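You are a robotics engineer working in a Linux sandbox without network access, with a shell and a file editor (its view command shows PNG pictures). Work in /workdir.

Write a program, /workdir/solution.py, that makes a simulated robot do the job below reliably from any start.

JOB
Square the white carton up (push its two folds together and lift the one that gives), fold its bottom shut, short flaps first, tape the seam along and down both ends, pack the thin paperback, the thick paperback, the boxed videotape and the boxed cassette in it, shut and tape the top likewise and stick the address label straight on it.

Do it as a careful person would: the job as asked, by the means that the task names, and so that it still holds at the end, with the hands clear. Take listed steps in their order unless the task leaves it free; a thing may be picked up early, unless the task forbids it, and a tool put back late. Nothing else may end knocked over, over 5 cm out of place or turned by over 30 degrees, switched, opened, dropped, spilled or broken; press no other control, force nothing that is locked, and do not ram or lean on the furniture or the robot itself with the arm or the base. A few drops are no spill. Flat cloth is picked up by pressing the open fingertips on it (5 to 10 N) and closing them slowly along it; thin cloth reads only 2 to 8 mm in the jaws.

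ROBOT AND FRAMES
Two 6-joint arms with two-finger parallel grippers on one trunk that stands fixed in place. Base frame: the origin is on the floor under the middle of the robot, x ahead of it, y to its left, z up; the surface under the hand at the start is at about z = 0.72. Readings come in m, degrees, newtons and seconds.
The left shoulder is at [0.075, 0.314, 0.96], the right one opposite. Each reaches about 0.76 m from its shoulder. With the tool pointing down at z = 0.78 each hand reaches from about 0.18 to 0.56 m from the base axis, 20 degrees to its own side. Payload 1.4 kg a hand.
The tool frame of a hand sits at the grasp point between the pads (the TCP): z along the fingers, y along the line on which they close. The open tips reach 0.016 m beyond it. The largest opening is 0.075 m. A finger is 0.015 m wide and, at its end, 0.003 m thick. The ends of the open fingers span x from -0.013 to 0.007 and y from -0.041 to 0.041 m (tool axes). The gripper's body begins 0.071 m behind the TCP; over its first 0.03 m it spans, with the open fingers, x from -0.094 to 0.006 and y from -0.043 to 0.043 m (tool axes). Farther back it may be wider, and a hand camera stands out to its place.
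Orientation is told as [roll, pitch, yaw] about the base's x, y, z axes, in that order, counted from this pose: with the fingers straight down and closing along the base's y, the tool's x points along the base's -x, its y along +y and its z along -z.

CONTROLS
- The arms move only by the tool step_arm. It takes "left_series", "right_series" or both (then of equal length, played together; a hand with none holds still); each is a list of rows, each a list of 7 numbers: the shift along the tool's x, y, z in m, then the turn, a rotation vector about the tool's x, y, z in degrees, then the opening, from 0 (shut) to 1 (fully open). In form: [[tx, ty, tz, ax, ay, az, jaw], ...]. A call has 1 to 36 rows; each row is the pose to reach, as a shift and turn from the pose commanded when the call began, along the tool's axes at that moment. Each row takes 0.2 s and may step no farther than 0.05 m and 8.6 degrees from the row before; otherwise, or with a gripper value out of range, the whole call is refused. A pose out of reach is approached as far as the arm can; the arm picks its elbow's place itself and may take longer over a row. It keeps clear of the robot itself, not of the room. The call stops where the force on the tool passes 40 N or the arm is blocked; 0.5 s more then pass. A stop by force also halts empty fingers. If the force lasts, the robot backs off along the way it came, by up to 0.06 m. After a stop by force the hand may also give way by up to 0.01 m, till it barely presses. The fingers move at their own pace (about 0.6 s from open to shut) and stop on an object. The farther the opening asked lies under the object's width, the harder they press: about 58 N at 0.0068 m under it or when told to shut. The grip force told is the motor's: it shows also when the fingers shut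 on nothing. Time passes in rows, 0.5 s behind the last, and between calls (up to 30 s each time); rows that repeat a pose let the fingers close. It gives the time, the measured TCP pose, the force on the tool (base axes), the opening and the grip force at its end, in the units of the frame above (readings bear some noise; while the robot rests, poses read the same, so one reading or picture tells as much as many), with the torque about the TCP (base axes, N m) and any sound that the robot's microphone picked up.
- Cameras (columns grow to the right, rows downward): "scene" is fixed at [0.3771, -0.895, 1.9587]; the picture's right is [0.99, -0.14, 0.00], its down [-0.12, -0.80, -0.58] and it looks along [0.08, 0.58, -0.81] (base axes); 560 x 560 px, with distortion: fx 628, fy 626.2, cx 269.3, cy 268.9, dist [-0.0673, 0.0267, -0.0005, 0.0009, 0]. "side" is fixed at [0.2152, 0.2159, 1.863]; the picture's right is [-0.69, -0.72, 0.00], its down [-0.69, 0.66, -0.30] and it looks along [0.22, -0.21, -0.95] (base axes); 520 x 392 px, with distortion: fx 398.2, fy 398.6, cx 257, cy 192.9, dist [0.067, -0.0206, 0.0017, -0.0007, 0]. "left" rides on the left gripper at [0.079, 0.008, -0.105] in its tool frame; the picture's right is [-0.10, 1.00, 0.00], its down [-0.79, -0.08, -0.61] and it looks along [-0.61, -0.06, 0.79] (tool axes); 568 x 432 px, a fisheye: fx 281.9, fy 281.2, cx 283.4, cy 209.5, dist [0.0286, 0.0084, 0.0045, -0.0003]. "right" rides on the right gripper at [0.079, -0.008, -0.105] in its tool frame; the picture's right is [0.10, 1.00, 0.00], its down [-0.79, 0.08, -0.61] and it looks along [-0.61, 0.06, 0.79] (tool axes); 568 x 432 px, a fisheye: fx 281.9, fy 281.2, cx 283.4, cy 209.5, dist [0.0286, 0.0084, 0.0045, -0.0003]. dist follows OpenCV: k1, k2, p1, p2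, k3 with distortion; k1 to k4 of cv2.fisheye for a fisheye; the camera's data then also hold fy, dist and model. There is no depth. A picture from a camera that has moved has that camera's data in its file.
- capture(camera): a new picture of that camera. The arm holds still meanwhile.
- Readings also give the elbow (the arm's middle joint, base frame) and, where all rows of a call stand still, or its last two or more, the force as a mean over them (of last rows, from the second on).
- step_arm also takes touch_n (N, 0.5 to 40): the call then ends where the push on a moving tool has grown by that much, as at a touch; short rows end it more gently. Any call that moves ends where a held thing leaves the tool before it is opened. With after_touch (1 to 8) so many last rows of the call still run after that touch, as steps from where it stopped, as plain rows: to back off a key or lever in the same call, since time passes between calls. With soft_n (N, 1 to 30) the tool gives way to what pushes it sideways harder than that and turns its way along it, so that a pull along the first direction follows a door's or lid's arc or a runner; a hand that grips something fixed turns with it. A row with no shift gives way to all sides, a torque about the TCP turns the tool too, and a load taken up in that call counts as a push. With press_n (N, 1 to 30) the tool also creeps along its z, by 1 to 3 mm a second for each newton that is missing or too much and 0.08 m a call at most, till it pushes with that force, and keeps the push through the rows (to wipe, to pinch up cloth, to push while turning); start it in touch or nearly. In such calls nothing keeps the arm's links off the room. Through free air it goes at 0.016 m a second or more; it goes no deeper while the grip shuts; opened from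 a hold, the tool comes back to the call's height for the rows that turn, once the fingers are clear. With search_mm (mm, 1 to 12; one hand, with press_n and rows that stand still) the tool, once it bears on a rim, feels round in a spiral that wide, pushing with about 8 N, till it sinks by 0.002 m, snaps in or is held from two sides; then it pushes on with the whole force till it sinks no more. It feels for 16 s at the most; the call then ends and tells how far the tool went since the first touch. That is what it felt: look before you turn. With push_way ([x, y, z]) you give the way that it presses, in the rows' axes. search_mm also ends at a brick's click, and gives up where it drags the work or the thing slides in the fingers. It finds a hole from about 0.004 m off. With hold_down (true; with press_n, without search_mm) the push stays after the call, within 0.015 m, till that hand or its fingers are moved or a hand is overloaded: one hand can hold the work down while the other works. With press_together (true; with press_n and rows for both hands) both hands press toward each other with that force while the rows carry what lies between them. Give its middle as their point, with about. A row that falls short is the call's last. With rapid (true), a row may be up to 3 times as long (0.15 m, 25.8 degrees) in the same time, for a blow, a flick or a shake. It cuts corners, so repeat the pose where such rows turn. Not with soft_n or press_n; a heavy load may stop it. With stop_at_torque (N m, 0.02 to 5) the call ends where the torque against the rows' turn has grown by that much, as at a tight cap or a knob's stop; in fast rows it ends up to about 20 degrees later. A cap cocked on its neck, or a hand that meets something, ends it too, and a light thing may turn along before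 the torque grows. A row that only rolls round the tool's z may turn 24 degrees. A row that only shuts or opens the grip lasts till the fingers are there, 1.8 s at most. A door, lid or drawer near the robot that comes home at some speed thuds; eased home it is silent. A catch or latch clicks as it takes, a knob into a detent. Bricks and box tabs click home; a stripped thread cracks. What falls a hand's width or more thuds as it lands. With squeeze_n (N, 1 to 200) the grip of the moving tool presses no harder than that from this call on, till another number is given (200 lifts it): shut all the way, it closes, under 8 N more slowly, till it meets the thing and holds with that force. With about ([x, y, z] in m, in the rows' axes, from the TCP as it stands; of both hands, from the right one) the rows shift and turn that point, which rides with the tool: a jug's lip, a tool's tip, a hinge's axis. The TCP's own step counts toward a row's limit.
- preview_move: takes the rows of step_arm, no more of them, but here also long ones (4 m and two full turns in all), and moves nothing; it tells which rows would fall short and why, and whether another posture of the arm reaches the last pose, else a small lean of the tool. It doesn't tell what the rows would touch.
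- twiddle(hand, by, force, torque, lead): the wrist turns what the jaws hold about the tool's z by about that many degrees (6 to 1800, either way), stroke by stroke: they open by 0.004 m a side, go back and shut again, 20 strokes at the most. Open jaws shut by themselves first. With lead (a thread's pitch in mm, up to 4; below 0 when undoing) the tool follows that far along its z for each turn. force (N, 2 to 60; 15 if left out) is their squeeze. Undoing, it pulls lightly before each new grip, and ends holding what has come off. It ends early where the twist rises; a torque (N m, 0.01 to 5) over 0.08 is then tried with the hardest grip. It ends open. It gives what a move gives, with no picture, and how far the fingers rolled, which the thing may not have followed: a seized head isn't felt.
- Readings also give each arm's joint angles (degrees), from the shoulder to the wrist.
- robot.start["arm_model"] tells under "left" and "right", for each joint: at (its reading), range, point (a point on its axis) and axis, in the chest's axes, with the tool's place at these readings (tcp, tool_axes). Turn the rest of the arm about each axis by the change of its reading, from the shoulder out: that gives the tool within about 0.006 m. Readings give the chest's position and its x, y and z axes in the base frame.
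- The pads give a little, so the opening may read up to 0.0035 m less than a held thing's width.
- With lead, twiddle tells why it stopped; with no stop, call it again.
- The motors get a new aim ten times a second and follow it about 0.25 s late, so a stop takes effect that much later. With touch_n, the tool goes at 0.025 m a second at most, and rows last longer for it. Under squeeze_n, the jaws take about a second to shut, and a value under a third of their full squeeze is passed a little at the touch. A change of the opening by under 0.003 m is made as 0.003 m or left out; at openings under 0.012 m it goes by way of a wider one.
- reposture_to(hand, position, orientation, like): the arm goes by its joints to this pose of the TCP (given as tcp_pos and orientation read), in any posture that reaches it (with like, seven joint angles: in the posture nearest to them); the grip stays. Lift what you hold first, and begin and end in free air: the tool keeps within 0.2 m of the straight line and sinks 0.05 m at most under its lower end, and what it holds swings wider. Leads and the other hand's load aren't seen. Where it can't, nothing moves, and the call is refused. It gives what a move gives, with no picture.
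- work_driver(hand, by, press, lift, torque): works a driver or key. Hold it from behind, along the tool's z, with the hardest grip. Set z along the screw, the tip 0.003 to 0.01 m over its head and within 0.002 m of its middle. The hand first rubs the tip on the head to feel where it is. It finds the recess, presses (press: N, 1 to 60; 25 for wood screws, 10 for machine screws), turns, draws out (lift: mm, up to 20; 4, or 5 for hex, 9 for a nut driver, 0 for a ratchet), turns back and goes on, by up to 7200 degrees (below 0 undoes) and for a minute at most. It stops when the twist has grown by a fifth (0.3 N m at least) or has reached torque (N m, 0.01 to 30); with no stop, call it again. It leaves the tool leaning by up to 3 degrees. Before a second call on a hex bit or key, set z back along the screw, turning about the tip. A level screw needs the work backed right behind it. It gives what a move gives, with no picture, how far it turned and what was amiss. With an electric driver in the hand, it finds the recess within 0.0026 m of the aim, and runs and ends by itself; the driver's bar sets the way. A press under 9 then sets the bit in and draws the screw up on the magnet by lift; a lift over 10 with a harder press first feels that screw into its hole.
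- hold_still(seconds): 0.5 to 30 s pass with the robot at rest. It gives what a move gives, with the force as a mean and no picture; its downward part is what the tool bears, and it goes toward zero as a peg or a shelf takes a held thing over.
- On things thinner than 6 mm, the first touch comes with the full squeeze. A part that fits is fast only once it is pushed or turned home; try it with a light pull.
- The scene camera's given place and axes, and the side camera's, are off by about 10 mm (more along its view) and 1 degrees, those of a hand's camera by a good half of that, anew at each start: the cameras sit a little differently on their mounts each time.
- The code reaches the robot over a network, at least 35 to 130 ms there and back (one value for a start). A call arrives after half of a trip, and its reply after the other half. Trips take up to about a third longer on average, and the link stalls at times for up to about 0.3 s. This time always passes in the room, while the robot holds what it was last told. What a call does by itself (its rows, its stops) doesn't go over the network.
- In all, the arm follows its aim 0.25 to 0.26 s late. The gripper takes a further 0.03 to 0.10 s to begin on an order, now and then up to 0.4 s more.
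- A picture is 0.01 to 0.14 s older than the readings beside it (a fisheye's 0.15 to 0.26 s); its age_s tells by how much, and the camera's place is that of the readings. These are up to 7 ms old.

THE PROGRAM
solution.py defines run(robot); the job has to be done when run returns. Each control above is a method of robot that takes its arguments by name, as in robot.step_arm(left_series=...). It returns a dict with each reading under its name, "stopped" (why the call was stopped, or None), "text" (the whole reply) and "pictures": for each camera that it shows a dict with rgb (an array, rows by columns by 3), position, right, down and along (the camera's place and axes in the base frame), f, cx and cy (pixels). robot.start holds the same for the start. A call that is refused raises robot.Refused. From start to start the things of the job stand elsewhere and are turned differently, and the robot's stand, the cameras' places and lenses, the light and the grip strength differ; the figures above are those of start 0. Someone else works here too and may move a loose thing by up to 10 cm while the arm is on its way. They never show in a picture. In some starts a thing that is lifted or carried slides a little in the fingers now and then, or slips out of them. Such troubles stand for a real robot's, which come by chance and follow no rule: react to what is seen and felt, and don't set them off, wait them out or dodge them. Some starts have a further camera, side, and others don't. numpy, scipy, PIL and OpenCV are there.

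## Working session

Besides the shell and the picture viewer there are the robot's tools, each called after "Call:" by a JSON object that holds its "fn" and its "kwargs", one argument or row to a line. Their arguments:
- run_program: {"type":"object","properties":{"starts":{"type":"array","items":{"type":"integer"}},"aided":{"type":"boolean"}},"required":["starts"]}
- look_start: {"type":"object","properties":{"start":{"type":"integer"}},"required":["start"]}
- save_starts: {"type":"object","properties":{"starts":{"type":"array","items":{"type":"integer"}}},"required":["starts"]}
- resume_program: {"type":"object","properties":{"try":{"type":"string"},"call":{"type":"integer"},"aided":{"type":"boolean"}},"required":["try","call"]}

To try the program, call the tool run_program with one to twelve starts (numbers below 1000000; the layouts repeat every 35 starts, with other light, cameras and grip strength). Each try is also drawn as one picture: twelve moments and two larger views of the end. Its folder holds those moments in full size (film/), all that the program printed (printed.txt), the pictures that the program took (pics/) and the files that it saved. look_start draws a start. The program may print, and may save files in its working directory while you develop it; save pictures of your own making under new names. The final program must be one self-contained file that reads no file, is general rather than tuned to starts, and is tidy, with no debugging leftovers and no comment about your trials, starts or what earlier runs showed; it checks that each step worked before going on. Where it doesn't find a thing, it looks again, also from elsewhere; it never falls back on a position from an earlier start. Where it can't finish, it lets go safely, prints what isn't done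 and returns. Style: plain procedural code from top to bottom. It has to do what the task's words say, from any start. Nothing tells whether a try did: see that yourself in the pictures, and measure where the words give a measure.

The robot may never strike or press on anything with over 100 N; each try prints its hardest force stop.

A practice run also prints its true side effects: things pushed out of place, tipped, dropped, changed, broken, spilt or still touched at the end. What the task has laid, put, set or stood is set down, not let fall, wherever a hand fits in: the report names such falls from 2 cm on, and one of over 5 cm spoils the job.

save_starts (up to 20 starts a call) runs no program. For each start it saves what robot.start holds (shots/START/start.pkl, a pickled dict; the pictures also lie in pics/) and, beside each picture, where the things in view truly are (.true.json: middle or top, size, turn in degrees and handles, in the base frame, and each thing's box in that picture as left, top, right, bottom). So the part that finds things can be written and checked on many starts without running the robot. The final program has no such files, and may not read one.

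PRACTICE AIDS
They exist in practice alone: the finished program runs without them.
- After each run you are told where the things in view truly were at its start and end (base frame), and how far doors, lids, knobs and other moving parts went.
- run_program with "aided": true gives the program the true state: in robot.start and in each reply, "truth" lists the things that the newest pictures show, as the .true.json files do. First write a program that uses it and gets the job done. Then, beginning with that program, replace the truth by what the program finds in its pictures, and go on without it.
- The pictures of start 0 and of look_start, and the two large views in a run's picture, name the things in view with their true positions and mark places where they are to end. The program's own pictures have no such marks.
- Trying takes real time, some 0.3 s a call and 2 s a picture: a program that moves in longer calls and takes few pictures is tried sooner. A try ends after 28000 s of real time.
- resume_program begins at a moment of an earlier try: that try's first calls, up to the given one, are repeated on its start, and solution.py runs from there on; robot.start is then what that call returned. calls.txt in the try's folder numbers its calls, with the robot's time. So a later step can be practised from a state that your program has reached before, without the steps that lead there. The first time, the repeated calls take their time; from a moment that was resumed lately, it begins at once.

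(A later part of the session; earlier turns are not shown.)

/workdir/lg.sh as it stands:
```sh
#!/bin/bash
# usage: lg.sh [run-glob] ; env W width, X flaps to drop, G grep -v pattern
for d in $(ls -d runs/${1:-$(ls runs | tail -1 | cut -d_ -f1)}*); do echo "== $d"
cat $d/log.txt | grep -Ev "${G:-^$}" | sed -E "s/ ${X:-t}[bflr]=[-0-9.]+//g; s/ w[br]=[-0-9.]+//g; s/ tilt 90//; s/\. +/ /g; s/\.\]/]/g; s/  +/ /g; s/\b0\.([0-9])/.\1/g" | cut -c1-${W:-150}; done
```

```bash
cd /workdir && cat src/move.py src/main.py
```

```text
# ---------------------------------------------------------------- moving

def note(r):
    """Keeps a reply, and where the hands truly are."""
    S["last"] = r
    for h in HANDS:
        m = S[h]
        m["read"] = np.array(r[h + "_joint angles"])[JOINTS]
        m["width"], m["force"] = r[h + "_width"], np.array(r[h + "_wrist_force"])
        m["lag"] = m.get("sent", m["read"]) - m["read"]
        place(h)
    return r


def place(h):
    m = S[h]
    m["q"] = m["read"] + m["offset"] + droop(h, m["read"]) - FLEX / SOFT * m["lag"]
    m["p"], m["R"] = forward(h, m["q"])[:2]


def stay(h):
    """Follows the robot when it makes the pose that it has reached its command."""
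    m = S[h]
    m["sent"] = m["read"]
    m["aim"] = forward(h, m["read"] + m["offset"] + droop(h, m["read"]))[:2]


def renew(h):
    """Makes the pose that a hand has reached its command, so that the command is known again."""
    r = S["last"]
    try:
        r = S["robot"].reposture_to(hand=h, position=r[h + "_tcp_pos"], orientation=r[h + "_orientation"], like=r[h + "_joint angles"])
    except S["robot"].Refused:
        return
    stay(h)
    note(r)
    S[h]["unsure"] = False


def begin(robot):
    S["robot"] = robot
    S["room"] = {"table": [box((0.6, 0, TABLE - 0.05), (0.75, 2, 0.1))], "trunk": [box((-0.035, 0, 0.665), (0.41, 0.92, 0.41))]}
    S["fixed"] = [name for name in robot.start["pictures"] if name not in HANDS]
    S.update({name: {} for name in S["fixed"]})
    load_arms(robot.start)
    note(robot.start)
    for h in HANDS:
        stay(h)
        S[h].update(jaw=min(1.0, S[h]["width"] / 0.075), load=[], weight=None, unsure=False)


def blend(a, b, t):
    return a[0] + t * (b[0] - a[0]), a[1] @ Rotation.from_rotvec(t * Rotation.from_matrix(a[1].T @ b[1]).as_rotvec()).as_matrix()


def within_reach(h, p, R, margin=4.0):
    """The axes R, rolled and pitched as little as needed for the arm to reach p."""
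    q, room = solve(h, p, R)
    if room >= margin:
        return R
    low, high = S[h]["range"][5] + S[h]["offset"][5]
    q[5] = np.clip(q[5], low + margin, high - margin)
    R = forward(h, q)[1]
    pitches = np.arange(-70, 71)
    across = unit(np.cross(EZ, p - S[h]["shoulder"]))
    choices = Rotation.from_rotvec(np.radians(pitches)[:, None] * across).as_matrix() @ R
    return choices[np.argmax(np.minimum(solve(h, p, choices)[1], margin) - 0.1 * np.abs(pitches))]


def play(tracks, **options):
    """Runs rows of true (position, axes, jaw) for one or both hands."""
    for k in range(0, len(next(iter(tracks.values()))), 36):
        series = {}
        for h, track in tracks.items():
            m = S[h]
            p0, R0 = forward(h, m["sent"])[:2]
            series[h + "_series"] = []
            for p, R, m["jaw"] in track[k:k + 36]:
                q = solve(h, p, R)[0]
                m["sent"], m["aim"] = q - m["offset"] - droop(h, q), (p, R)
                if m["weight"]:
                    m["sent"] = m["sent"] + give(h, q, m["weight"][0] * EZ, p + R @ m["weight"][1])
                p, R = forward(h, m["sent"])[:2]
                series[h + "_series"].append(np.r_[R0.T @ (p - p0), rotvec(R0.T @ R), m["jaw"]].tolist())
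        r = S["robot"].step_arm(**series, **options)
        if not r["stopped"] and "out of reach" in r["text"]:
            r["stopped"] = "out of reach"
        for h in (HANDS if "passed its limit" in r["stopped"] else tracks) if r["stopped"] else ():
            S[h]["read"] = np.array(r[h + "_joint angles"])[JOINTS]
            stay(h)
        note(r)
        for h in HANDS:
            S[h]["unsure"] |= bool(r["stopped"]) and "passed its limit" not in r["stopped"]
            if S[h]["load"] and (S[h]["width"] < 0.008 or f"({h} hand): the held thing left" in (r["stopped"] or "")):
                S[h].update(load=[], weight=None)
                raise Dropped(f"the {h} hand lost what it held")
        if r["stopped"]:
            done = k + int(re.search(r"row (\d+)|$", r["stopped"])[1] or 36)
            if "left the tool" in r["stopped"] and done < len(track):
                return go(**{h: track[done:] for h, track in tracks.items()}, **options)
            break
    return r


def rows(ways, step, turn):
    """Cuts lists of way points, one list for each hand, into rows that are short enough."""
    now = {h: (*S[h]["aim"], S[h]["jaw"]) for h in ways}
    tracks = {h: [] for h in ways}
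    for k in range(max(len(w) for w in ways.values())):
        to = {}
        for h, w in ways.items():
            given = (tuple(w[k]) + (None, None))[:3] if k < len(w) else (None, None, None)
            to[h] = tuple(old if new is None else new for old, new in zip(now[h], given))
        n = max(max(1, math.ceil(np.linalg.norm(to[h][0] - now[h][0]) / step - 1e-6),
                    math.ceil(np.linalg.norm(rotvec(now[h][1].T @ to[h][1])) / turn - 1e-6)) for h in ways)
        for h in ways:
            tracks[h] += [(*blend(now[h], to[h], (i + 1) / n), to[h][2]) for i in range(n)]
        now = to
    return tracks


def go(left=None, right=None, step=0.03, turn=7.0, rest=0, **options):
    """Moves through lists of way points (position, axes, jaw); None keeps a part as it is."""
    ways = {h: w if isinstance(w, list) else [w] for h, w in (("left", left), ("right", right)) if w is not None}
    tracks = {h: [(p, within_reach(h, p, R), jaw) for p, R, jaw in track] for h, track in rows(ways, step, turn).items()}
    return play({h: track + track[-1:] * rest for h, track in rows(tracks, 0.047, 8.1).items()}, **options)


def other(h):
    return HANDS[1 - HANDS.index(h)]


def obstacles(*without):
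    return [b for name, boxes in S["room"].items() if name not in without for b in boxes]


def route(h, goal, margin=0.025):
    """Way points to a pose along straight lines of the joints, with a detour where something is in the way."""
    jaw, boxes = max(S[h]["jaw"], goal[2]), obstacles()
    fellow = arm_balls(other(h), *S[other(h)]["aim"], S[other(h)]["jaw"])[::2]

    def clearance(q):
        balls = arm_balls(h, *forward(h, q)[:2], jaw, q)
        return min(gap(balls, boxes), between(balls[::2], fellow) - 0.02)

    def joints(p, R, up=0.0, back=0.0):
        p = p + up * EZ + back * unit((S[h]["shoulder"] - p) * vec(1, 1, 0))
        low, high = S[h]["range"].T + S[h]["offset"]
        return np.clip(solve(h, p, within_reach(h, p, R, 8))[0], low + 5, high - 5)

    a, b = S[h]["aim"], (goal[0], within_reach(h, *goal[:2]))
    qa, qb = solve(h, *a)[0], solve(h, *b)[0]
    ca, cb = min(margin, clearance(qa)), min(margin, clearance(qb))
    detours = [[]]
    for up, back in ((0.04, 0), (0.08, 0), (0.08, 0.06), (0.13, 0.03), (0.13, 0.1), (0.2, 0.06), (0.2, 0.14), (0.27, 0.1)):
        ua, ub = joints(*a, up, back * 0.5), joints(*b, up, back * 0.5)
        detours += [[ub], [ua], [ua, ub], [ua, joints(*blend(a, b, 0.5), up * 1.3, back), ub]]
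    best = (-1.0, None)
    for via in detours:
        stops = [qa] + via + [qb]
        path = np.vstack([np.linspace(p, q, 2 + int(np.abs(q - p).max() / 5))[1:] for p, q in zip(stops, stops[1:])])
        worst = 0.0
        for i in np.random.default_rng(0).permutation(len(path)):
            need = min(margin, ca + 0.0006 * np.abs(path[i] - qa).max(), cb + 0.0006 * np.abs(path[i] - qb).max())
            worst = min(worst, clearance(path[i]) - need)
            if worst < best[0]:
                break
        if worst > best[0]:
            best = (worst, path)
        if worst > -0.002:
            break
    return [forward(h, q)[:2] + (goal[2],) for q in best[1][:-1]] + [b + (goal[2],)]


def travel(h, goal, **options):
    return go(**{h: route(h, goal)}, step=0.045, turn=8.0, **options)


def finger(p, R, jaw, side=0):
    """The way point that puts the outer corner of one finger's end (side 1 or -1), or the point between both, at p."""
    return np.asarray(p) - R @ vec(0.001, side * (jaw * 0.0375 + 0.0023), 0.016), R, jaw


def finger_now(h, side=0):
    return S[h]["p"] + S[h]["R"] @ vec(0.001, side * (S[h]["width"] / 2 + 0.0023), 0.016)


def moved(way, shift, jaw=None):
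    return way[0] + shift, way[1], way[2] if jaw is None else jaw


def ease(h, ways, *without):
    """How well a hand can take way points: the least of its room in the joints (3 mm a degree) and its gap to things."""
    least, boxes = 1.0, obstacles(*without)
    for p, R, jaw in ways:
        q, room = solve(h, p, R)
        if room < 0:
            return room / 1000
        least = min(least, room / 300, gap(arm_balls(h, p, R, jaw, q), boxes))
    return least


def leaning(h, way, force, at=None):
    """The way point to command so that the hand stays at `way` while it pushes with `force` at the point `at`."""
    p, R = way[:2]
    q = solve(h, p, within_reach(h, p, R))[0]
    p0, R0 = forward(h, q)[:2]
    p1, R1 = forward(h, q + give(h, q, force, p + R @ FINGER_END if at is None else at))[:2]
    return (p + p1 - p0, R1 @ R0.T @ R) + tuple(way[2:])


def settle(most=0.025, times=2, **ways):
    """Commands beyond way points by what the soft arms lack, till the fingertips are there; after overshooting, by less."""
    lacked, gain = dict.fromkeys(ways, np.zeros(3)), dict.fromkeys(ways, 0.9)
    for _ in range(times):
        moves = {}
        for h, (p, R, jaw) in ways.items():
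            lack = p + R @ FINGER_END - S[h]["p"] - S[h]["R"] @ FINGER_END
            gain[h] *= 0.5 if lack @ lacked[h] < -0.4 * lacked[h] @ lacked[h] else 1
            beyond, lacked[h] = S[h]["aim"][0] + gain[h] * lack - p, lack
            if np.linalg.norm(lack) > 0.0025:
                moves[h] = (p + beyond * min(1.0, most / np.linalg.norm(beyond)), S[h]["aim"][1], jaw)
        if not moves or S["last"]["stopped"]:
            return
        go(**moves, step=0.003)


def reach_to(h, way, times=3, step=0.015):
    """Goes to a way point from near by, commanding beyond it by what the hand lacks."""
    m = S[h]
    lack = m["aim"][0] - m["p"] + (m["aim"][1] - m["R"]) @ FINGER_END
    go(**{h: moved(way, lack * vec(0.8, 0.8, 0))}, step=step, rest=1)
    settle(times=times, **{h: way})


def let_go(h, jaw, *shifts):
    """Opens a hand where it is, and draws it away."""
    S[h].update(load=[], weight=None)
    p, R = S[h]["aim"]
    go(**{h: [(p, R)] + [(p, R, jaw)] * 3 + [(p + shift,) for shift in shifts]}, step=0.02)


def withdraw():
    """Lets the hands go slack and lifts them off whatever they touch."""
    for h in HANDS:
        go(**{h: (S[h]["p"], S[h]["R"])}, step=0.02)
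        if not S[h]["load"]:
            let_go(h, min(1.0, S[h]["width"] / 0.075 + 0.25), 0.03 * (EZ - S[h]["R"][:, 2]))


def search(merit, starts, spread, tries=120):
    """The numbers near one of the starts that have the most merit, and that merit."""
    dice = np.random.default_rng(1)
    best = sorted(((merit(vec(*x)), vec(*x)) for x in starts), key=lambda b: -b[0])[:3]
    for k in range(tries):
        i = k % len(best) if k < 0.6 * tries else int(np.argmax([b[0] for b in best]))
        x = best[i][1] + dice.normal(size=len(spread)) * spread * (1.1 - k / tries) * (dice.random(len(spread)) < 0.7)
        best[i] = max(best[i], (merit(x), x), key=lambda b: b[0])
    return max(best, key=lambda b: b[0])[::-1]


# ---------------------------------------------------------------- the job

def shut_and_tape(end, depth):
    return [(f"crease the near {end} flap", crease_near_flap), (f"fold the short {end} flaps", lambda: fold_three_flaps(depth)),
            (f"fold the long {end} flaps", crease_long_flaps), (f"tape the {end}", tape_seam)]


STEPS = [("find the things", find_things), ("square the carton up", square_up), ("stand the carton bottom up", stand_up),
         *shut_and_tape("bottom", 0.024), ("lay the carton down", lay_down), ("stand the carton on its bottom", stand_up),
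         *[(f"pack the {name}", pack_next) for name in ITEMS], *shut_and_tape("top", 0.012),
         ("put the tape gun back", return_gun), ("stick the label on", stick_label)]


def attempt(step):
    """Does a step, and begins it anew as long as that may help."""
    for tries_left in (3, 2, 1, 0):
        try:
            return step()
        except Again as why:
            log("   AGAIN", why)
            if not tries_left:
                raise
            withdraw()


def give_up():
    """Sets down what the hands hold, and takes them clear."""
    for step in (withdraw, return_item, lambda: "gun's place" in S and return_gun(), lambda: aside(*HANDS)):
        try:
            step()
        except (Trouble, S["robot"].Refused) as why:
            print(f"While letting go: {why}.")


def run(robot):
    begin(robot)
    for k, (name, step) in enumerate(STEPS):
        if skip(k): continue
        try:
            attempt(step)
        except (Trouble, robot.Refused) as why:
            log("   TROUBLE", why)
            print(f"Stopped: {why}. Not done: {', '.join(name for name, _ in STEPS[k:])}.")
            return give_up()
        passed(k, name)
    print("The carton is packed, taped and labelled.")
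```

```bash
cd /workdir && W=220 ./lg.sh 102_start63 | tail -40; tail -5 runs/102_start63/calls.txt | cut -c1-400
```

```text
 see gun [-.1 -.5 .1] .5105 .0218
 R 689 [140 -14 56 0 0] is [-159 9 52] [-154 20 59] beta -1 trim [ 0 0 -0] carton [3 4 7] -48.0
 see gun [ .5 -.7 -.6] .5187 .0218
 R 692 [126 -14 56 -4 0] is [-160 5 50] [-155 19 50] beta -1 trim [ 0 0 -0] carton [3 4 7] -48.0
 see gun [-.1 -.7 .1] .5253 .0218
 R 695 [126 -35 56 -4 0] is [-162 3 52] [-158 19 52] beta 0 trim [ 0 0 -0] carton [3 4 7] -48.0
 see gun [ .7 -.9 -.8] .515 .0218
 R 698 [126 -55 56 -4 0] is [-164 -1 55] [-160 16 55] beta 1 trim [ 0 0 -0] carton [3 4 7] -48.0
 see gun [-.7 -.7 .7] .5383 .0218
 R 701 [126 -55 28 -3 0] is [-167 -5 66] [-163 11 69] beta 2 trim [ 0 0 -0] carton [3 4 7] -48.0
 see gun [-.1 -.6 .2] .5372 .0218
 R 704 [145 -55 28 0 0] is [-167 -6 62] [-163 8 62] beta 2 trim [ 0 0 -0] carton [3 4 7] -48.0
 see gun [-.1 -.6 .1] .5412 .0218
 R 707 [126 -55 20 -3 0] is [-169 -8 68] [-165 6 69] beta 3 trim [ 0 0 -0] carton [3 4 7] -48.0
 see gun [ 0 -.6 -.1] .5464 .0218
 R 710 [145 -55 20 0 0] is [-170 -11 74] [-164 2 77] beta 3 trim [ 0 0 -0] carton [3 4 7] -48.0
 see gun [ .1 -.6 -.1] .5475 .0218
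 R 713 [126 -55 12 -3 0] is [-169 -15 78] [-163 1 78] beta 3 trim [ 0 0 -0] carton [3 4 7] -48.0
 see gun [ 0 -.6 0 ] .5423 .0218
 R 716 [145 -55 12 0 0] is [-172 -17 74] [-167 -2 74] beta 4 trim [ 0 0 -0] carton [3 4 7] -48.0
 see gun [ .4 -.8 -.4] .5488 .0218
 R 719 [-40 80 0 0 0] is [-173 -25 87] [-167 -10 88] beta 5 trim [ 0 0 -0] carton [3 4 7] -48.0
 see gun [-.2 -.7 .1] .5494 .0218
 see gun [-.2 -.6 .2] .5488 .0218
 TROUBLE row 1 steps farther than a row can; nothing moved
 see gun [-0 -.5 -0 ] .5547 .0218
 !! call 728 step_arm stopped in row 32 (right hand): the force on the tool passed its limit at 40 N (the readings are from after the stop); the commanded pose is now the m
 see gun [ .4 -.6 -.5] .589 .0218
 find gun [ .355 -.507] 35.0 .11
 room at gun .0021
 find gun [ .324 -.547] 32.2 .14
 room at gun .0144
 find gun [ .23 -.624] 34.0 .12
 room at gun .0475
 find gun [ .239 -.62 ] 31.0 .08
 room at gun .0475
 find gun [ .276 -.599] 36.0 .17
 room at gun .0475
 find gun [ .268 -.605] 36.0 .19
 room at gun .0475
763 1174.9 s step_arm
764 1177.9 s step_arm
765 1178.8 s reposture_to
766 1180.2 s step_arm
767 1181.2 s reposture_to
```

```bash
cd /workdir && cat src/gun.py src/tape.py
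```

```text
# ---------------------------------------------------------------- handling the tape gun

ROLL, ROLLER = vec(0.13, 0.027, 0.0235), vec(0.234, -0.033, 0.002)
GUN_BALLS = np.vstack([line((-0.05, 0, 0), (0.05, 0, 0), 6, 0.014), line((0.16, -0.02, 0), (0.228, -0.022, 0), 4, 0.025)]
                      + [[0.129 + 0.025 * cosd(a), 0.027 + 0.025 * sind(a), 0, 0.029] for a in range(0, 360, 45)])


def gun_grip(x, slope, side):
    """A hand's pose in the gun's frame; side is -1 where the hand's camera is over the tape roll."""
    return vec(x, 0, -0.004), axes((cosd(slope), 0, -sind(slope)), y=side * EY)


PLAIN_GRIP, TAPING_GRIP = gun_grip(0.018, 90, 1), gun_grip(0.04, 88, -1)


def over_gun(spot, grip, lift=0.0, jaw=0.0):
    R = rot(EZ, spot[1])
    return spot[0] + R @ grip[0] + (HANDLE - TABLE + lift) * EZ, R @ grip[1], jaw


def gun_balls(spot, lift=0.0):
    return np.c_[GUN_BALLS[:, :3] @ rot(EZ, spot[1]).T + spot[0] + (HANDLE - TABLE + lift) * EZ, GUN_BALLS[:, 3]]


def parking():
    """A place on the board where the gun lies turned so far that the hand can also take it the other way round."""
    board, things = S["board"], obstacles("table", "gun", "board")

    def spot(x):
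        return beside(board, x[0], x[1]), board[1] + x[2]

    def merit(x):
        rests = vec((0.1, 0.02), (0.15, 0.02)) @ rot(EZ, x[2])[:2, :2].T + x[:2]
        ways = [over_gun(spot(x), grip, lift, 0.6) for grip in (PLAIN_GRIP, TAPING_GRIP) for lift in (0, 0.06)]
        return min(gap(gun_balls(spot(x)), things), ease("right", ways, "table", "gun", "board"), (vec(0.165, 0.13) - np.abs(rests)).min(),
                   0.02 if x[2] > 0 else 0.015)
    starts = [(x, y, yaw) for x, y in ((-0.19, -0.03), (-0.19, 0.0), (-0.17, 0.02)) for yaw in (35, 50, 65, 80)]
    starts += [(x, y, yaw) for x, y in ((0, 0.1), (0.04, 0.1), (-0.04, 0.12)) for yaw in (-50, -65, -80)]
    x, room = search(merit, starts, (0.015, 0.015, 6), 200)
    log("   parking", x, room)
    return spot(x)


def gun_load(at, R):
    return np.c_[(GUN_BALLS[:, :3] - at) @ R, GUN_BALLS[:, 3]]


def hold_gun(at, R):
    """Notes the hand's pose in the frame of the gun that it holds."""
    S["grip"] = at, R
    S["right"].update(load=[gun_load(at, R)], weight=(4.5, (vec(0.11, 0.01, 0) - at) @ R))


def see_gun():
    """Notes how far the gun has slid and tipped in the fingers, by the edges of its tape roll in the hand's camera."""
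    cam, hand, (at, R) = unmasked(look("right")), S["right"], S["grip"]
    warm = np.clip(cv2.GaussianBlur(paint(cam, "warm"), (0, 0), 1.5), 0, 0.7)
    rings = ROLL + vec(0.0392, 0.0368, 0.0548, 0.0572)[:, None, None] * np.array([(cosd(a), sind(a), 0) for a in range(100, 261, 4)])

    def merit(x):
        values, seen = sample(cam, warm, project(cam, hand["p"] + (rings - at - (x[0], x[1], 0)) @ rot(EY, x[2]) @ R @ hand["R"].T))
        return ((values[::2] - values[1::2]) * (seen[::2] & seen[1::2])).mean()
    x, contrast = search(merit, [(x / 1000, 0, pitch) for x in range(-24, 9, 2) for pitch in range(-24, 7, 2)], (0.001, 0.001, 0.7), 200)
    log("   see gun", np.round(x * (1000, 1000, 1), 1), contrast, hand["width"])
    if contrast > 0.2:
        hold_gun(at + x[0] * EX, rot(EY, x[2]) @ R)


def room_at_gun(spot, grip):
    return ease("right", [over_gun(spot, grip, lift, 0.64) for lift in (0, 0.04)], "table", "board", "gun")


def drag_gun(shift):
    """Slides the gun with the fingertips pressed on the middle of its tape roll."""
    hub, R = beside(S["gun"], *ROLL[:2], 0.786 - TABLE), rot(EZ, S["gun"][1]) @ rot(EY, -15) @ DOWN
    travel("right", finger(hub + 0.03 * EZ, R, 0))
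    reach_to("right", finger(hub + 0.008 * EZ, R, 0))
    go(right=[leaning("right", finger(hub + part * shift, R, 0), 8 * part * unit(shift) - 12 * EZ) for part in (0, 0.3, 1)], step=0.008, rest=1)
    show("dragged", ["right"])
    go(right=[(S["right"]["p"], R), (S["right"]["p"] + 0.05 * EZ,)])
    put("gun", (S["gun"][0] + shift, S["gun"][1]))


def take_gun(grip):
    """Grips the gun's handle, and notes how the gun lies in the hand."""
    hand = S["right"]
    for _ in range(6):
        old = S["gun"]
        travel("right", over_gun(old, grip, 0.1, 1.0), rest=1)
        put("gun", spot_of("gun", pictures("right"), old[0], 0.12, old[1], 40, ["right"]))
        at, yaw = spot = S["gun"]
        log("   room at gun", room_at_gun(spot, grip))
        if grip is TAPING_GRIP and room_at_gun(spot, grip) < 0:
            raise Again("the tape gun lies the wrong way")
        if np.linalg.norm(at - old[0]) > 0.02 or abs(wrapped(yaw - old[1])) > 8:
            continue
        if room_at_gun(spot, grip) < 0:
            drag_gun(max((rot(EZ, a) @ vec(0.03, 0, 0) for a in range(0, 360, 30)), key=lambda shift: room_at_gun((at + shift, yaw), grip)))
            continue
        for lift in (0.04, 0.0):
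            reach_to("right", over_gun(spot, grip, lift, 0.64))
        go(right=(None, None, 0), rest=2, squeeze_n=200)
        x, _, z = (hand["p"] - at - (HANDLE - TABLE) * EZ) @ rot(EZ, yaw)
        if 0.016 < hand["width"] < 0.028 and z < 0.006:
            hold_gun(vec(x, 0, z), axes((hand["R"][:, 2] @ rot(EZ, yaw)) * vec(1, 0, 1), y=grip[1][:, 1]))
            S.setdefault("gun's place", spot)
            del S["room"]["gun"]
            tg("taken")
            return
        let_go("right", 0.6, 0.08 * EZ)
    raise Trouble("the tape gun is not gripped")


def lay_gun(spot):
    go(right=[over_gun(spot, S["grip"], 0.025), over_gun(spot, S["grip"], -0.002)], step=0.008, rest=1)
    let_go("right", 0.6, 0.1 * EZ)
    put("gun", spot)


def park_held_gun():
    see_gun()
    travel("right", over_gun(S["parking"], S["grip"], 0.07), rest=1)
    see_gun()
    lay_gun(S["parking"])


def shift_gun(to):
    """Carries the gun from where it lies to another place on the board."""
    take_gun(PLAIN_GRIP)
    at, yaw = S["gun"]
    spots = [(at + t * (to[0] - at), yaw + t * wrapped(to[1] - yaw)) for t in np.linspace(0, 1, 7)]
    lift = max((0.025, 0.09), key=lambda z: min(ease("right", [over_gun(spot, S["grip"], z) for spot in spots[1:-1]], "table", "board"), 0.008))
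    go(right=[over_gun(spot, S["grip"], lift) for spot in spots], step=0.02)
    snap("right"); tg("carried %g" % lift)
    lay_gun(to)


def recover_gun():
    """Lays the gun down if it is still held, or looks for it below the hand from which it has slipped."""
    if S["right"]["load"]:
        park_held_gun()
    if "gun" not in S["room"]:
        hand, (at, R) = S["right"], S["grip"]
        R = hand["R"] @ R.T
        below = (hand["p"] - R @ at) * vec(1, 1, 0) + TABLE * EZ
        put("gun", spot_of("gun", pictures() + [view("right", below)], below, 0.25, hands=["right"]))


def park_gun():
    recover_gun()
    if "parking" not in S:
        S["parking"] = parking()
    if room_at_gun(S["gun"], TAPING_GRIP) < 0.003:
        shift_gun(S["parking"])


def return_gun():
    recover_gun()
    at, yaw = S["gun's place"]
    if np.linalg.norm(S["gun"][0] - at) > 0.015 or abs(wrapped(S["gun"][1] - yaw)) > 8:
        shift_gun((at, yaw))


# ---------------------------------------------------------------- taping

ON_WALL, ON_TOP = LONG / 2 + CARD + 0.012, CARD + 0.012


def gun_way(d, z, slant, grip=None):
    """The way point that puts the roller's middle at a point by the rim; the handle leans by slant along the seam."""
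    (seam, _, up), grip = S["carton"]["R"].T, grip or S["grip"]
    x, y = -up * cosd(slant) - seam * sind(slant), -seam * cosd(slant) + up * sind(slant)
    R = np.column_stack([x, y, np.cross(x, y)])
    return rim_at(d, 0, z) + R @ (grip[0] - ROLLER), R @ grip[1], 0.0


def roller_now():
    hand, c = S["right"], S["carton"]
    return (hand["p"] + hand["R"] @ S["grip"][1].T @ (ROLLER - S["grip"][0]) - rim_at()) @ c["R"]


def roll(*steps, hold=(), step=0.008):
    """Leads the roller through steps (d, z, slant, push along the seam, push upward), and tells what was heard.
    What the roller then lacks is added to later steps, unless that would lessen their push."""
    R, ways = S["carton"]["R"], []
    for d, z, slant, along, up in steps:
        push = vec(along, 0, up)
        ways.append(leaning("right", moved(gun_way(d, z, slant), R @ (S["trim"] * (S["trim"] * push >= 0))), R @ push, rim_at(d, 0, z)))
    reply = go(right=ways, left=list(hold) or S["hold"], step=step, turn=6, rest=1)
    S["hold"] = (S["hold"], *hold)[-1]
    see_gun()
    if reply["stopped"]:
        S["trim"] = 0.5 * S["trim"]
    else:
        lack = (vec(d, 0, z) - roller_now()) * (along == 0, 1, up == 0)
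        S["trim"] = np.clip(S["trim"] + np.clip(0.7 * lack, -0.008, 0.008), -0.02, 0.02)
    report(steps[-1])
    return reply["text"].partition("heard:")[2]


def side_hold(force, above=0.0, jaw=0.0):
    """The left hand bearing on the far long flap, clear of the gun's track."""
    R = axes(S["carton"]["R"] @ rot(EZ, 150) @ vec(sind(68), 0, -cosd(68)), x=-EZ) @ rot(EZ, -79)
    return leaning("left", finger(rim_at(0.085, -0.062, CARD + above), R, jaw), force)


def room_to_tape():
    """The least room that the right arm with the gun would have in its joints, and to the left arm."""
    hold, gun, least = arm_balls("left", *side_hold(-14 * EZ)), gun_load(*TAPING_GRIP), 1.0
    for point in ((-0.175, -0.045, -59), (0.14, -0.014, 56), (ON_WALL, -0.055, 56)):
        p, R, _ = gun_way(*point, TAPING_GRIP)
        balls = np.vstack([arm_balls("right", p, R, 0.3), np.c_[p + gun[:, :3] @ R.T, gun[:, 3]]])
        least = min(least, solve("right", p, R)[1] / 700, between(hold, balls))
    return least


def fetch_gun():
    """Brings the gun to the carton's far end; if it slides or tips in the fingers on the way, it is laid down and taken anew."""
    def held_well():
        see_gun()
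        at, R = S["grip"]
        return abs(at[0] - TAPING_GRIP[0][0]) < 0.013 and np.linalg.norm(rotvec(R @ TAPING_GRIP[1].T)) < 10
    for _ in range(4):
        take_gun(TAPING_GRIP)
        go(right=over_gun(S["gun"], S["grip"], 0.1), step=0.02, rest=1)
        if held_well():
            travel("right", gun_way(-0.175, -0.045, -59), rest=1)
            if held_well():
                return
        park_held_gun()
    raise Trouble("the tape gun doesn't stay in the fingers")


def tape_far_end():
    seam = S["carton"]["R"][:, 0]
    S["trim"], S["hold"] = np.zeros(3), on_both(90, -18 * EZ)
    roll((-0.145, -0.055, -59, 0, 0))
    for push in (4, 6, 8):
        roll((-ON_WALL, -0.055, -59, 0, 0), (-ON_WALL, -0.055, -59, push, 0), hold=[S["hold"], on_both(90, -18 * EZ + (1 - push) * seam)])
        if "rip" in roll((-ON_WALL, -0.025, -59, push, 0)):
            break
        roll((-ON_WALL - 0.004, -0.025, -59, 0, 0), (-ON_WALL - 0.004, -0.055, -59, 0, 0), hold=[on_both(90, -18 * EZ)])
    roll((-ON_WALL, 0.003, -58, push - 1, 0))
    roll((-0.135, 0.008, -56, 0, 0), (-0.13, 0.03, -40, 0, 0), (-0.102, 0.033, 0, 0, 0), hold=[on_both(90, -18 * EZ)], step=0.015)


def tape_along():
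    """Rolls along the seam; half way, the left hand moves from the seam to the side."""
    for d in (-0.1, -0.092, -0.084):
        roll((d, 0.033, 0, 0, 0), (d, ON_TOP, 0, 0, 0), (d, ON_TOP, 0, 0, -4))
        if roller_now()[0] > -0.112:
            break
        roll((-0.125, 0.035, 0, 0, 0))
    for d in (-0.07, -0.03, 0.015):
        roll((d, ON_TOP, 3, 0, -4))
    go(left=[on_both(90, 0 * EZ, 0.01, 0.085), on_both(90, 0 * EZ, 0.035, 0.13)])
    travel("left", side_hold(0 * EZ, 0.035))
    S["hold"] = side_hold(-14 * EZ)
    go(left=[side_hold(0 * EZ, 0.004), S["hold"]], step=0.012, rest=1)
    watch(); check("hold", ["left"]); mark("hold")
    for d, slant in ((0.06, 12), (0.11, 20)):
        roll((d, ON_TOP, slant, 0, -4))


def tape_near_end():
    """Rolls down the near end, and tips the gun till its blade cuts the tape."""
    roll((0.112, 0.028, 24, 0, 0), (0.138, 0.022, 42, 0, 0), (0.14, -0.014, 56, 0, 0), step=0.015)
    roll((ON_WALL, -0.014, 56, 0, 0), (ON_WALL, -0.014, 56, -4, 0), hold=[S["hold"], side_hold(-14 * EZ + 2.5 * S["carton"]["R"][:, 0])])
    for z in (-0.035, -0.055):
        roll((ON_WALL, z, 56, -4, 0))
    for slant in (28, 20, 12):
        heard = roll((ON_WALL, -0.055, slant + 16, -3, 0), (ON_WALL, -0.055, slant, -3, 0))
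        heard += roll((0.145, -0.055, slant, 0, 0), hold=[side_hold(-14 * EZ)])
        if "snap" in heard:
            break
    roll((0.15, -0.045, 30, 0, 0), (0.145, 0.04, 20, 0, 0), (-0.04, 0.08, 0, 0, 0), step=0.02)
    free = side_hold(0 * EZ, 0.012, 0.1)
    go(left=[side_hold(0 * EZ, 0.004), free, moved(free, 0.03 * (EZ - 2 * free[1][:, 2]))], step=0.015)


def brown(cams, points, out):
    """The part of some points on a face of the carton, of those in view, at which tape shows; None if they are hidden."""
    shown = seen = np.zeros(len(points), bool)
    across = vec(-0.05, 0, 0.05)[:, None] * S["carton"]["R"][:, 1]
    for cam in cams:
        values, clear = sample(cam, paint(cam, "warm"), project(cam, points[:, None] + across))
        clear = clear.all(1) & (unit(cam["at"] - points[0]) @ out > 0.2)
        shown, seen = shown | clear & (values[:, 1] - values[:, ::2].min(1) > 0.3), seen | clear
    return shown.sum() / seen.sum() if seen.mean() > 0.5 else None


def tape_shows():
    """Whether the pictures show tape along the seam and down both ends; a hand goes to look at an end that is hidden."""
    seam, _, up = S["carton"]["R"].T
    parts = [brown(S["cams"], np.array([rim_at(d, 0, CARD) for d in np.linspace(-0.1, 0.1, 21)]), up)]
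    for side, h, sideways in ((-1, "right", 58), (1, "left", 0)):
        points = np.array([rim_at(side * (LONG / 2 + CARD), 0, z) for z in np.linspace(-0.036, -0.008, 8)])
        parts.append(brown(S["cams"], points, side * seam))
        if parts[-1] is None:
            parts[-1] = brown([view(h, points[0], sideways, 0.26)], points, side * seam)
            aside(h)
    log("   brown", parts)
    return all(part is None or part > 0.7 for part in parts)


def tape_seam():
    """Lays one strip up the far end, along the seam and down the near end."""
    park_gun(); mark("parked")
    hold_shut(); mark("held")
    fetch_gun()
    tape_far_end()
    tape_along()
    tape_near_end()
    park_held_gun()
    locate(); check("off")
    if S["carton"]["flaps"][0, 1::2].min() < 70 or not tape_shows():
        raise Again("the tape doesn't lie along the seam and down both ends")
```

```bash
cd /workdir && W=260 ./lg.sh 102_start63 | grep -v "see gun" | head -120 | cut -c1-230
```

```text
== runs/102_start63
 find flat carton [.427 .039] -90.0 .25
 find board [ .518 -.352] 6.0 .09
 find gun [ .416 -.311] 7.2 .07
 find label [ .46 -.427] 6.0 .47
 find rack [.518 .428] 148.2 .42
#### mark find the things call 29 t 41.0
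 room -.213 [.427 .039 .72 ] -90.0
 slid to [.6213 .0704 .72 ] -89.5556
 find flat carton [.48 .052] -85.1 .22
 room -.1756 [.4803 .0524 .72 ] -85.0556
 slid to [.6213 .0697 .72 ] -89.5556
 find flat carton [.512 .059] -78.8 .21
 room -.1627 [.5123 .0587 .72 ] -78.8056
 slid to [.6213 .0697 .72 ] -89.5556
 find flat carton [.533 .062] -74.1 .18
 room -.1554 [.5333 .0617 .72 ] -74.0556
 slid to [.6214 .0592 .72 ] -89.7435
 find flat carton [.555 .063] -74.0 .18
 room -.1335 [.5554 .0632 .72 ] -73.9935
 slid to [.6214 .0592 .72 ] -89.7435
 find flat carton [.58 .061] -70.7 .13
 room -.1174 [.5804 .0612 .72 ] -70.7435
 slid to [.6214 .0592 .72 ] -89.7435
 find flat carton [.606 .06 ] -81.5 .16
 room -.0605 [.6064 .0602 .72 ] -81.4935
 slid to [.6217 .0517 .72 ] -89.8027
 find flat carton [.623 .05 ] -87.8 .16
 T 40 t=268.0: C[.631, .087, .723] yaw -88.0 tilt 1; bb=0 bf=.4 bl=0 br=.1 wl=40.5
 span .3494
 fit [ .6425 -.0069 .7942] -88.6848 91.2966 .8533
 T after t=300.2: C[.649, -.008, .722] yaw -89.0 tilt 0; bb=0 bl=0 br=.1 wl=91.6
#### mark square the carton up call 173 t 300.2
 stand [ .03 40 28 ] .025 [ .44 -.03 .858] 130.0 .0316
 !! call 185 step_arm stopped in row 3 (left hand): the held thing left the tool; the commanded pose is now the measured one
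 width .0029
 [stood] t=333.4 n=196 at [445 -14 856] az 130.9 sh 82 fl [2 5 3 3] seen .73 | err [-4 -3 -3] -.0 | b1 f0 l0 l81 r0
#### mark stand the carton bottom up call 196 t 333.4
 bring 0 1.0
 flap 0 .0029
#### mark crease the near bottom flap call 211 t 353.4
 bring 0 1.0
 [creased 0] t=357.4 n=217 at [443 -12 855] az 128.4 sh 83 fl [21 2 3 2] seen .69 | err [-3 -3 -3] -.5 | b1 f-1 l24 l83 r0
 flap 2 .0029
 [creased 2] t=373.3 n=228 at [450 -11 855] az 126.7 sh 84 fl [21 3 28 -2] seen .81 | err [-1 -3 -3] -.2 | b-2 f-1 l24 l84 r24
 [bear] t=379.9 n=232 at [451 -13 855] az 125.4 sh 87 fl [100 1 28 -2] seen .85 | err [-2 -3 -3] .5 | b-1 f-1 l104 l88 r25
 l tip [65 8 -6] err [-29 -8 54] rerr [-6 13 -2] F [ 7 3 16] w .0
 [pressed] t=387.0 n=235 at [450 -12 855] az 125.4 sh 88 fl [100 0 110 -2] seen .80 | err [-1 -4 -3] .5 | b-1 f-1 l104 l88 r120
 r tip [-45 5 -25] err [ -0 -13 9] rerr [-4 1 0] F [ 1 -0 4] w .0452
 [slid] t=389.9 n=238 at [450 -13 855] az 125.5 sh 88 fl [100 2 110 -2] seen .86 | err [-2 -3 -4] .6 | b-1 f-1 l104 l88 r93
 r tip [-8 14 -3] err [-5 -3 2] rerr [-1 1 1] F [-1 3 0] w .075
 [plugged] t=395.9 n=244 at [449 -9 854] az 125.2 sh 88 fl [100 10 110 -3] seen .92 | err [-2 -3 -4] -.7 | b-1 f-1 l106 l88 r107
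 r tip [ -0 21 -20] err [-0 -0 2] rerr [-0 0 0] F [-0 -1 4] w .075
 flap 3 .0026
 lean 70
 [78] t=411.6 n=253 at [449 -9 854] az 125.2 sh 88 fl [100 10 110 -3] seen .92 | err [-2 -5 -4] .3 | b76 f-1 l88 l87 r89
 l tip [ 86 -24 16] err [-1 1 3] rerr [ 2 1 -0] F [-0 -1 5] w .0027
#### mark fold the short bottom flaps call 255 t 430.5
 bring 0 -.0119
 carry [ .605 -.034 127.97 30.485 44.905 3.473 38.551 33.489 -3.612] -.0802
 [squeezed] t=450.1 n=266 at [470 -2 853] az 126.3 sh 88 fl [85 1 87 40] seen .83 | err [-1 -3 -6] -1.6 | b43 f-1 l84 l87 r89
 l tip [116 2 -71] err [ 25 -4 -18] rerr [-1 -7 1] F [12 1 2] w .0
 r tip [-113 1 -74] err [-22 -3 -11] rerr [-2 6 -1] F [-12 -6 0] w .0
 [carried] t=466.2 n=274 at [605 -32 853] az 128.0 sh 89 fl [84 -0 86 43] seen .84 | err [-3 -4 -6] .1 | f-1 l84 l87 r89
 bring 1 -.1148
 carry [ .582 -.048 129.627 33.341 43.519 1.412 38.317 45.155 -2.503] -.1009
 [squeezed] t=481.6 n=279 at [605 -32 853] az 128.0 sh 89 fl [84 -0 86 43] seen .84 | err [-3 -4 -7] -.9 | b42 f-1 l84 l87 r88
 l tip [115 1 -70] err [ 23 -6 -18] rerr [-1 -6 1] F [12 2 2] w .0
 r tip [-117 -4 -70] err [-30 -3 -5] rerr [ 0 6 -5] F [-8 -1 2] w .0
 [carried] t=497.0 n=287 at [582 -47 851] az 129.8 sh 89 fl [84 -1 86 43] seen .84 | err [-3 -4 -7] -.1 | b42 f-1 l84 l87 r88
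 bring 2 -.1054
 carry [ .577 -.061 131.27 33.452 49.36 1.667 36.62 40.433 -3.178] -.1056
 [squeezed] t=512.7 n=292 at [582 -47 851] az 129.8 sh 89 fl [84 -1 86 43] seen .84 | err [-3 -4 -7] -.1 | b42 f-1 l84 l87 r88
 l tip [115 1 -69] err [ 22 -7 -17] rerr [-2 -7 2] F [12 1 0] w .0
 r tip [-117 -2 -76] err [-29 -1 -11] rerr [ 0 6 -4] F [-12 -6 0] w .0
 [carried] t=527.7 n=300 at [577 -62 851] az 131.1 sh 88 fl [84 -2 85 42] seen .80 | err [-2 -3 -7] .2 | b42 f-1 l84 l87 r88
 [creased] t=527.7 n=300 at [577 -62 851] az 131.1 sh 88 fl [84 -2 85 42] seen .80 | err [-2 -3 -7] .2 | b42 f-1 l84 l87 r88
 flap 1 .0026
 lean 76
 [78] t=541.9 n=311 at [577 -62 851] az 131.1 sh 88 fl [84 -2 85 42] seen .80 | err [ -1 0 -10] 1.2 | b36 f75 l89 l90 r89
 l tip [91 24 18] err [-0 1 5] rerr [-3 1 -0] F [2 3 4] w .0026
 bring 0 -.0996
 carry [ .574 -.044 129.967 38.357 41.298 -2.011 32.783 31.939 -2.264] -.1077
 [squeezed] t=581.7 n=324 at [574 -65 852] az 129.6 sh 90 fl [88 42 86 51] seen .79 | err [-5 -2 -7] -.3 | b36 f45 l87 l90 r86
 l tip [117 -2 -69] err [ 22 -8 -18] rerr [-2 -7 2] F [10 0 0] w .0
 r tip [-113 -1 -74] err [-27 1 -7] rerr [ 0 5 -4] F [-13 -6 2] w .0
 [carried] t=596.7 n=332 at [576 -41 852] az 130.5 sh 90 fl [88 42 85 38] seen .86 | err [-2 -4 -7] -.4 | b36 f43 l87 l90 r86
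 bring 1 -.1018
 carry [ .578 -.065 131.95 33.452 46.236 1.667 37.284 41.678 -3.178] -.1051
 [squeezed] t=612.1 n=337 at [576 -41 852] az 130.5 sh 90 fl [88 42 85 38] seen .86 | err [-3 -4 -7] -.4 | b36 f43 l87 l90 r86
 l tip [116 -0 -70] err [ 23 -7 -17] rerr [-2 -7 1] F [11 0 0] w .0
 r tip [-117 -3 -74] err [-29 -2 -9] rerr [-0 7 -4] F [-12 -5 2] w .0
 [carried] t=626.3 n=345 at [576 -63 853] az 130.9 sh 90 fl [88 42 82 36] seen .80 | err [-0 -3 -6] -1.0 | b36 f42 l87 l90 r86
 bring 2 -.1119
 carry [ .586 -.041 126.237 36.121 49.473 -1.425 38.585 43.865 -.442] -.0966
 [squeezed] t=641.8 n=350 at [576 -63 853] az 130.9 sh 90 fl [88 42 82 36] seen .80 | err [-1 -4 -6] .0 | b36 f42 l86 l90 r86
 l tip [114 1 -68] err [ 19 -7 -16] rerr [-2 -6 1] F [13 1 2] w .0
 r tip [-118 -5 -69] err [-29 -3 -3] rerr [-0 7 -3] F [-4 1 2] w .0
 [carried] t=656.5 n=358 at [585 -42 853] az 126.2 sh 90 fl [88 43 82 37] seen .81 | err [-1 -3 -5] -.7 | b36 f42 l86 l90 r86
 [creased] t=656.5 n=358 at [585 -42 853] az 126.2 sh 90 fl [88 43 82 37] seen .81 | err [-1 -3 -5] -.7 | b36 f42 l86 l90 r86
#### mark fold the long bottom flaps call 358 t 656.5
 parking [-.203 -.0059 41.461 ] .02
 find gun [ .413 -.311] 6.8 .28
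 room at gun .0148
 G taken n 366 handle [ 417 -311 757] 8.0 0 w .0218 grip [19 0 -3] true [15 -0 -3] rot [-0 -.1 -.3] err [-2 1 1] q [-1 47 94 40 90 -8]
 G carried .025 n 368 handle [ 315 -374 780] 47.0 1 w .0218 grip [19 0 -3] true [14 -0 -1] rot [-0 -.1 -.5] err [-5 1 -1] q [ -7 24 126 31 90 -52]
#### mark parked call 370 t 675.0
 bring 0 -.0804
 carry [ .573 -.038 124.842 30.938 47.263 1.386 36.583 32.344 -1.488] -.1103
 [squeezed] t=693.0 n=381 at [585 -42 853] az 126.4 sh 90 fl [88 42 82 37] seen .85 | err [-1 -3 -6] -.5 | b36 f42 l86 l90 r86
 l tip [115 2 -70] err [ 23 -5 -17] rerr [-1 -7 2] F [9 0 1] w .0
 r tip [-116 -5 -73] err [-29 -4 -8] rerr [-0 7 -4] F [-13 -6 1] w .0
 [carried] t=707.0 n=389 at [572 -36 853] az 124.9 sh 90 fl [88 42 82 37] seen .77 | err [-2 -4 -5] .0 | b36 f42 l86 l90 r86
 bring 1 -.053
 carry [ .582 -.036 131.072 41.222 49.674 8.149 32.501 32.431 -4.146] -.1037
 [squeezed] t=723.0 n=394 at [572 -36 853] az 124.9 sh 90 fl [88 42 82 37] seen .77 | err [-2 -2 -5] .0 | b36 f42 l86 l90 r86
 l tip [116 -1 -69] err [ 20 -8 -16] rerr [-1 -6 3] F [10 0 2] w .0
 r tip [-115 0 -77] err [-29 -0 -12] rerr [ 0 6 -4] F [-13 -9 -0] w .0
 [carried] t=737.2 n=402 at [572 -34 853] az 124.7 sh 90 fl [88 42 82 37] seen .80 | err [-1 -4 -5] -.2 | b36 f42 l87 l90 r86
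 bring 2 -.0499
```

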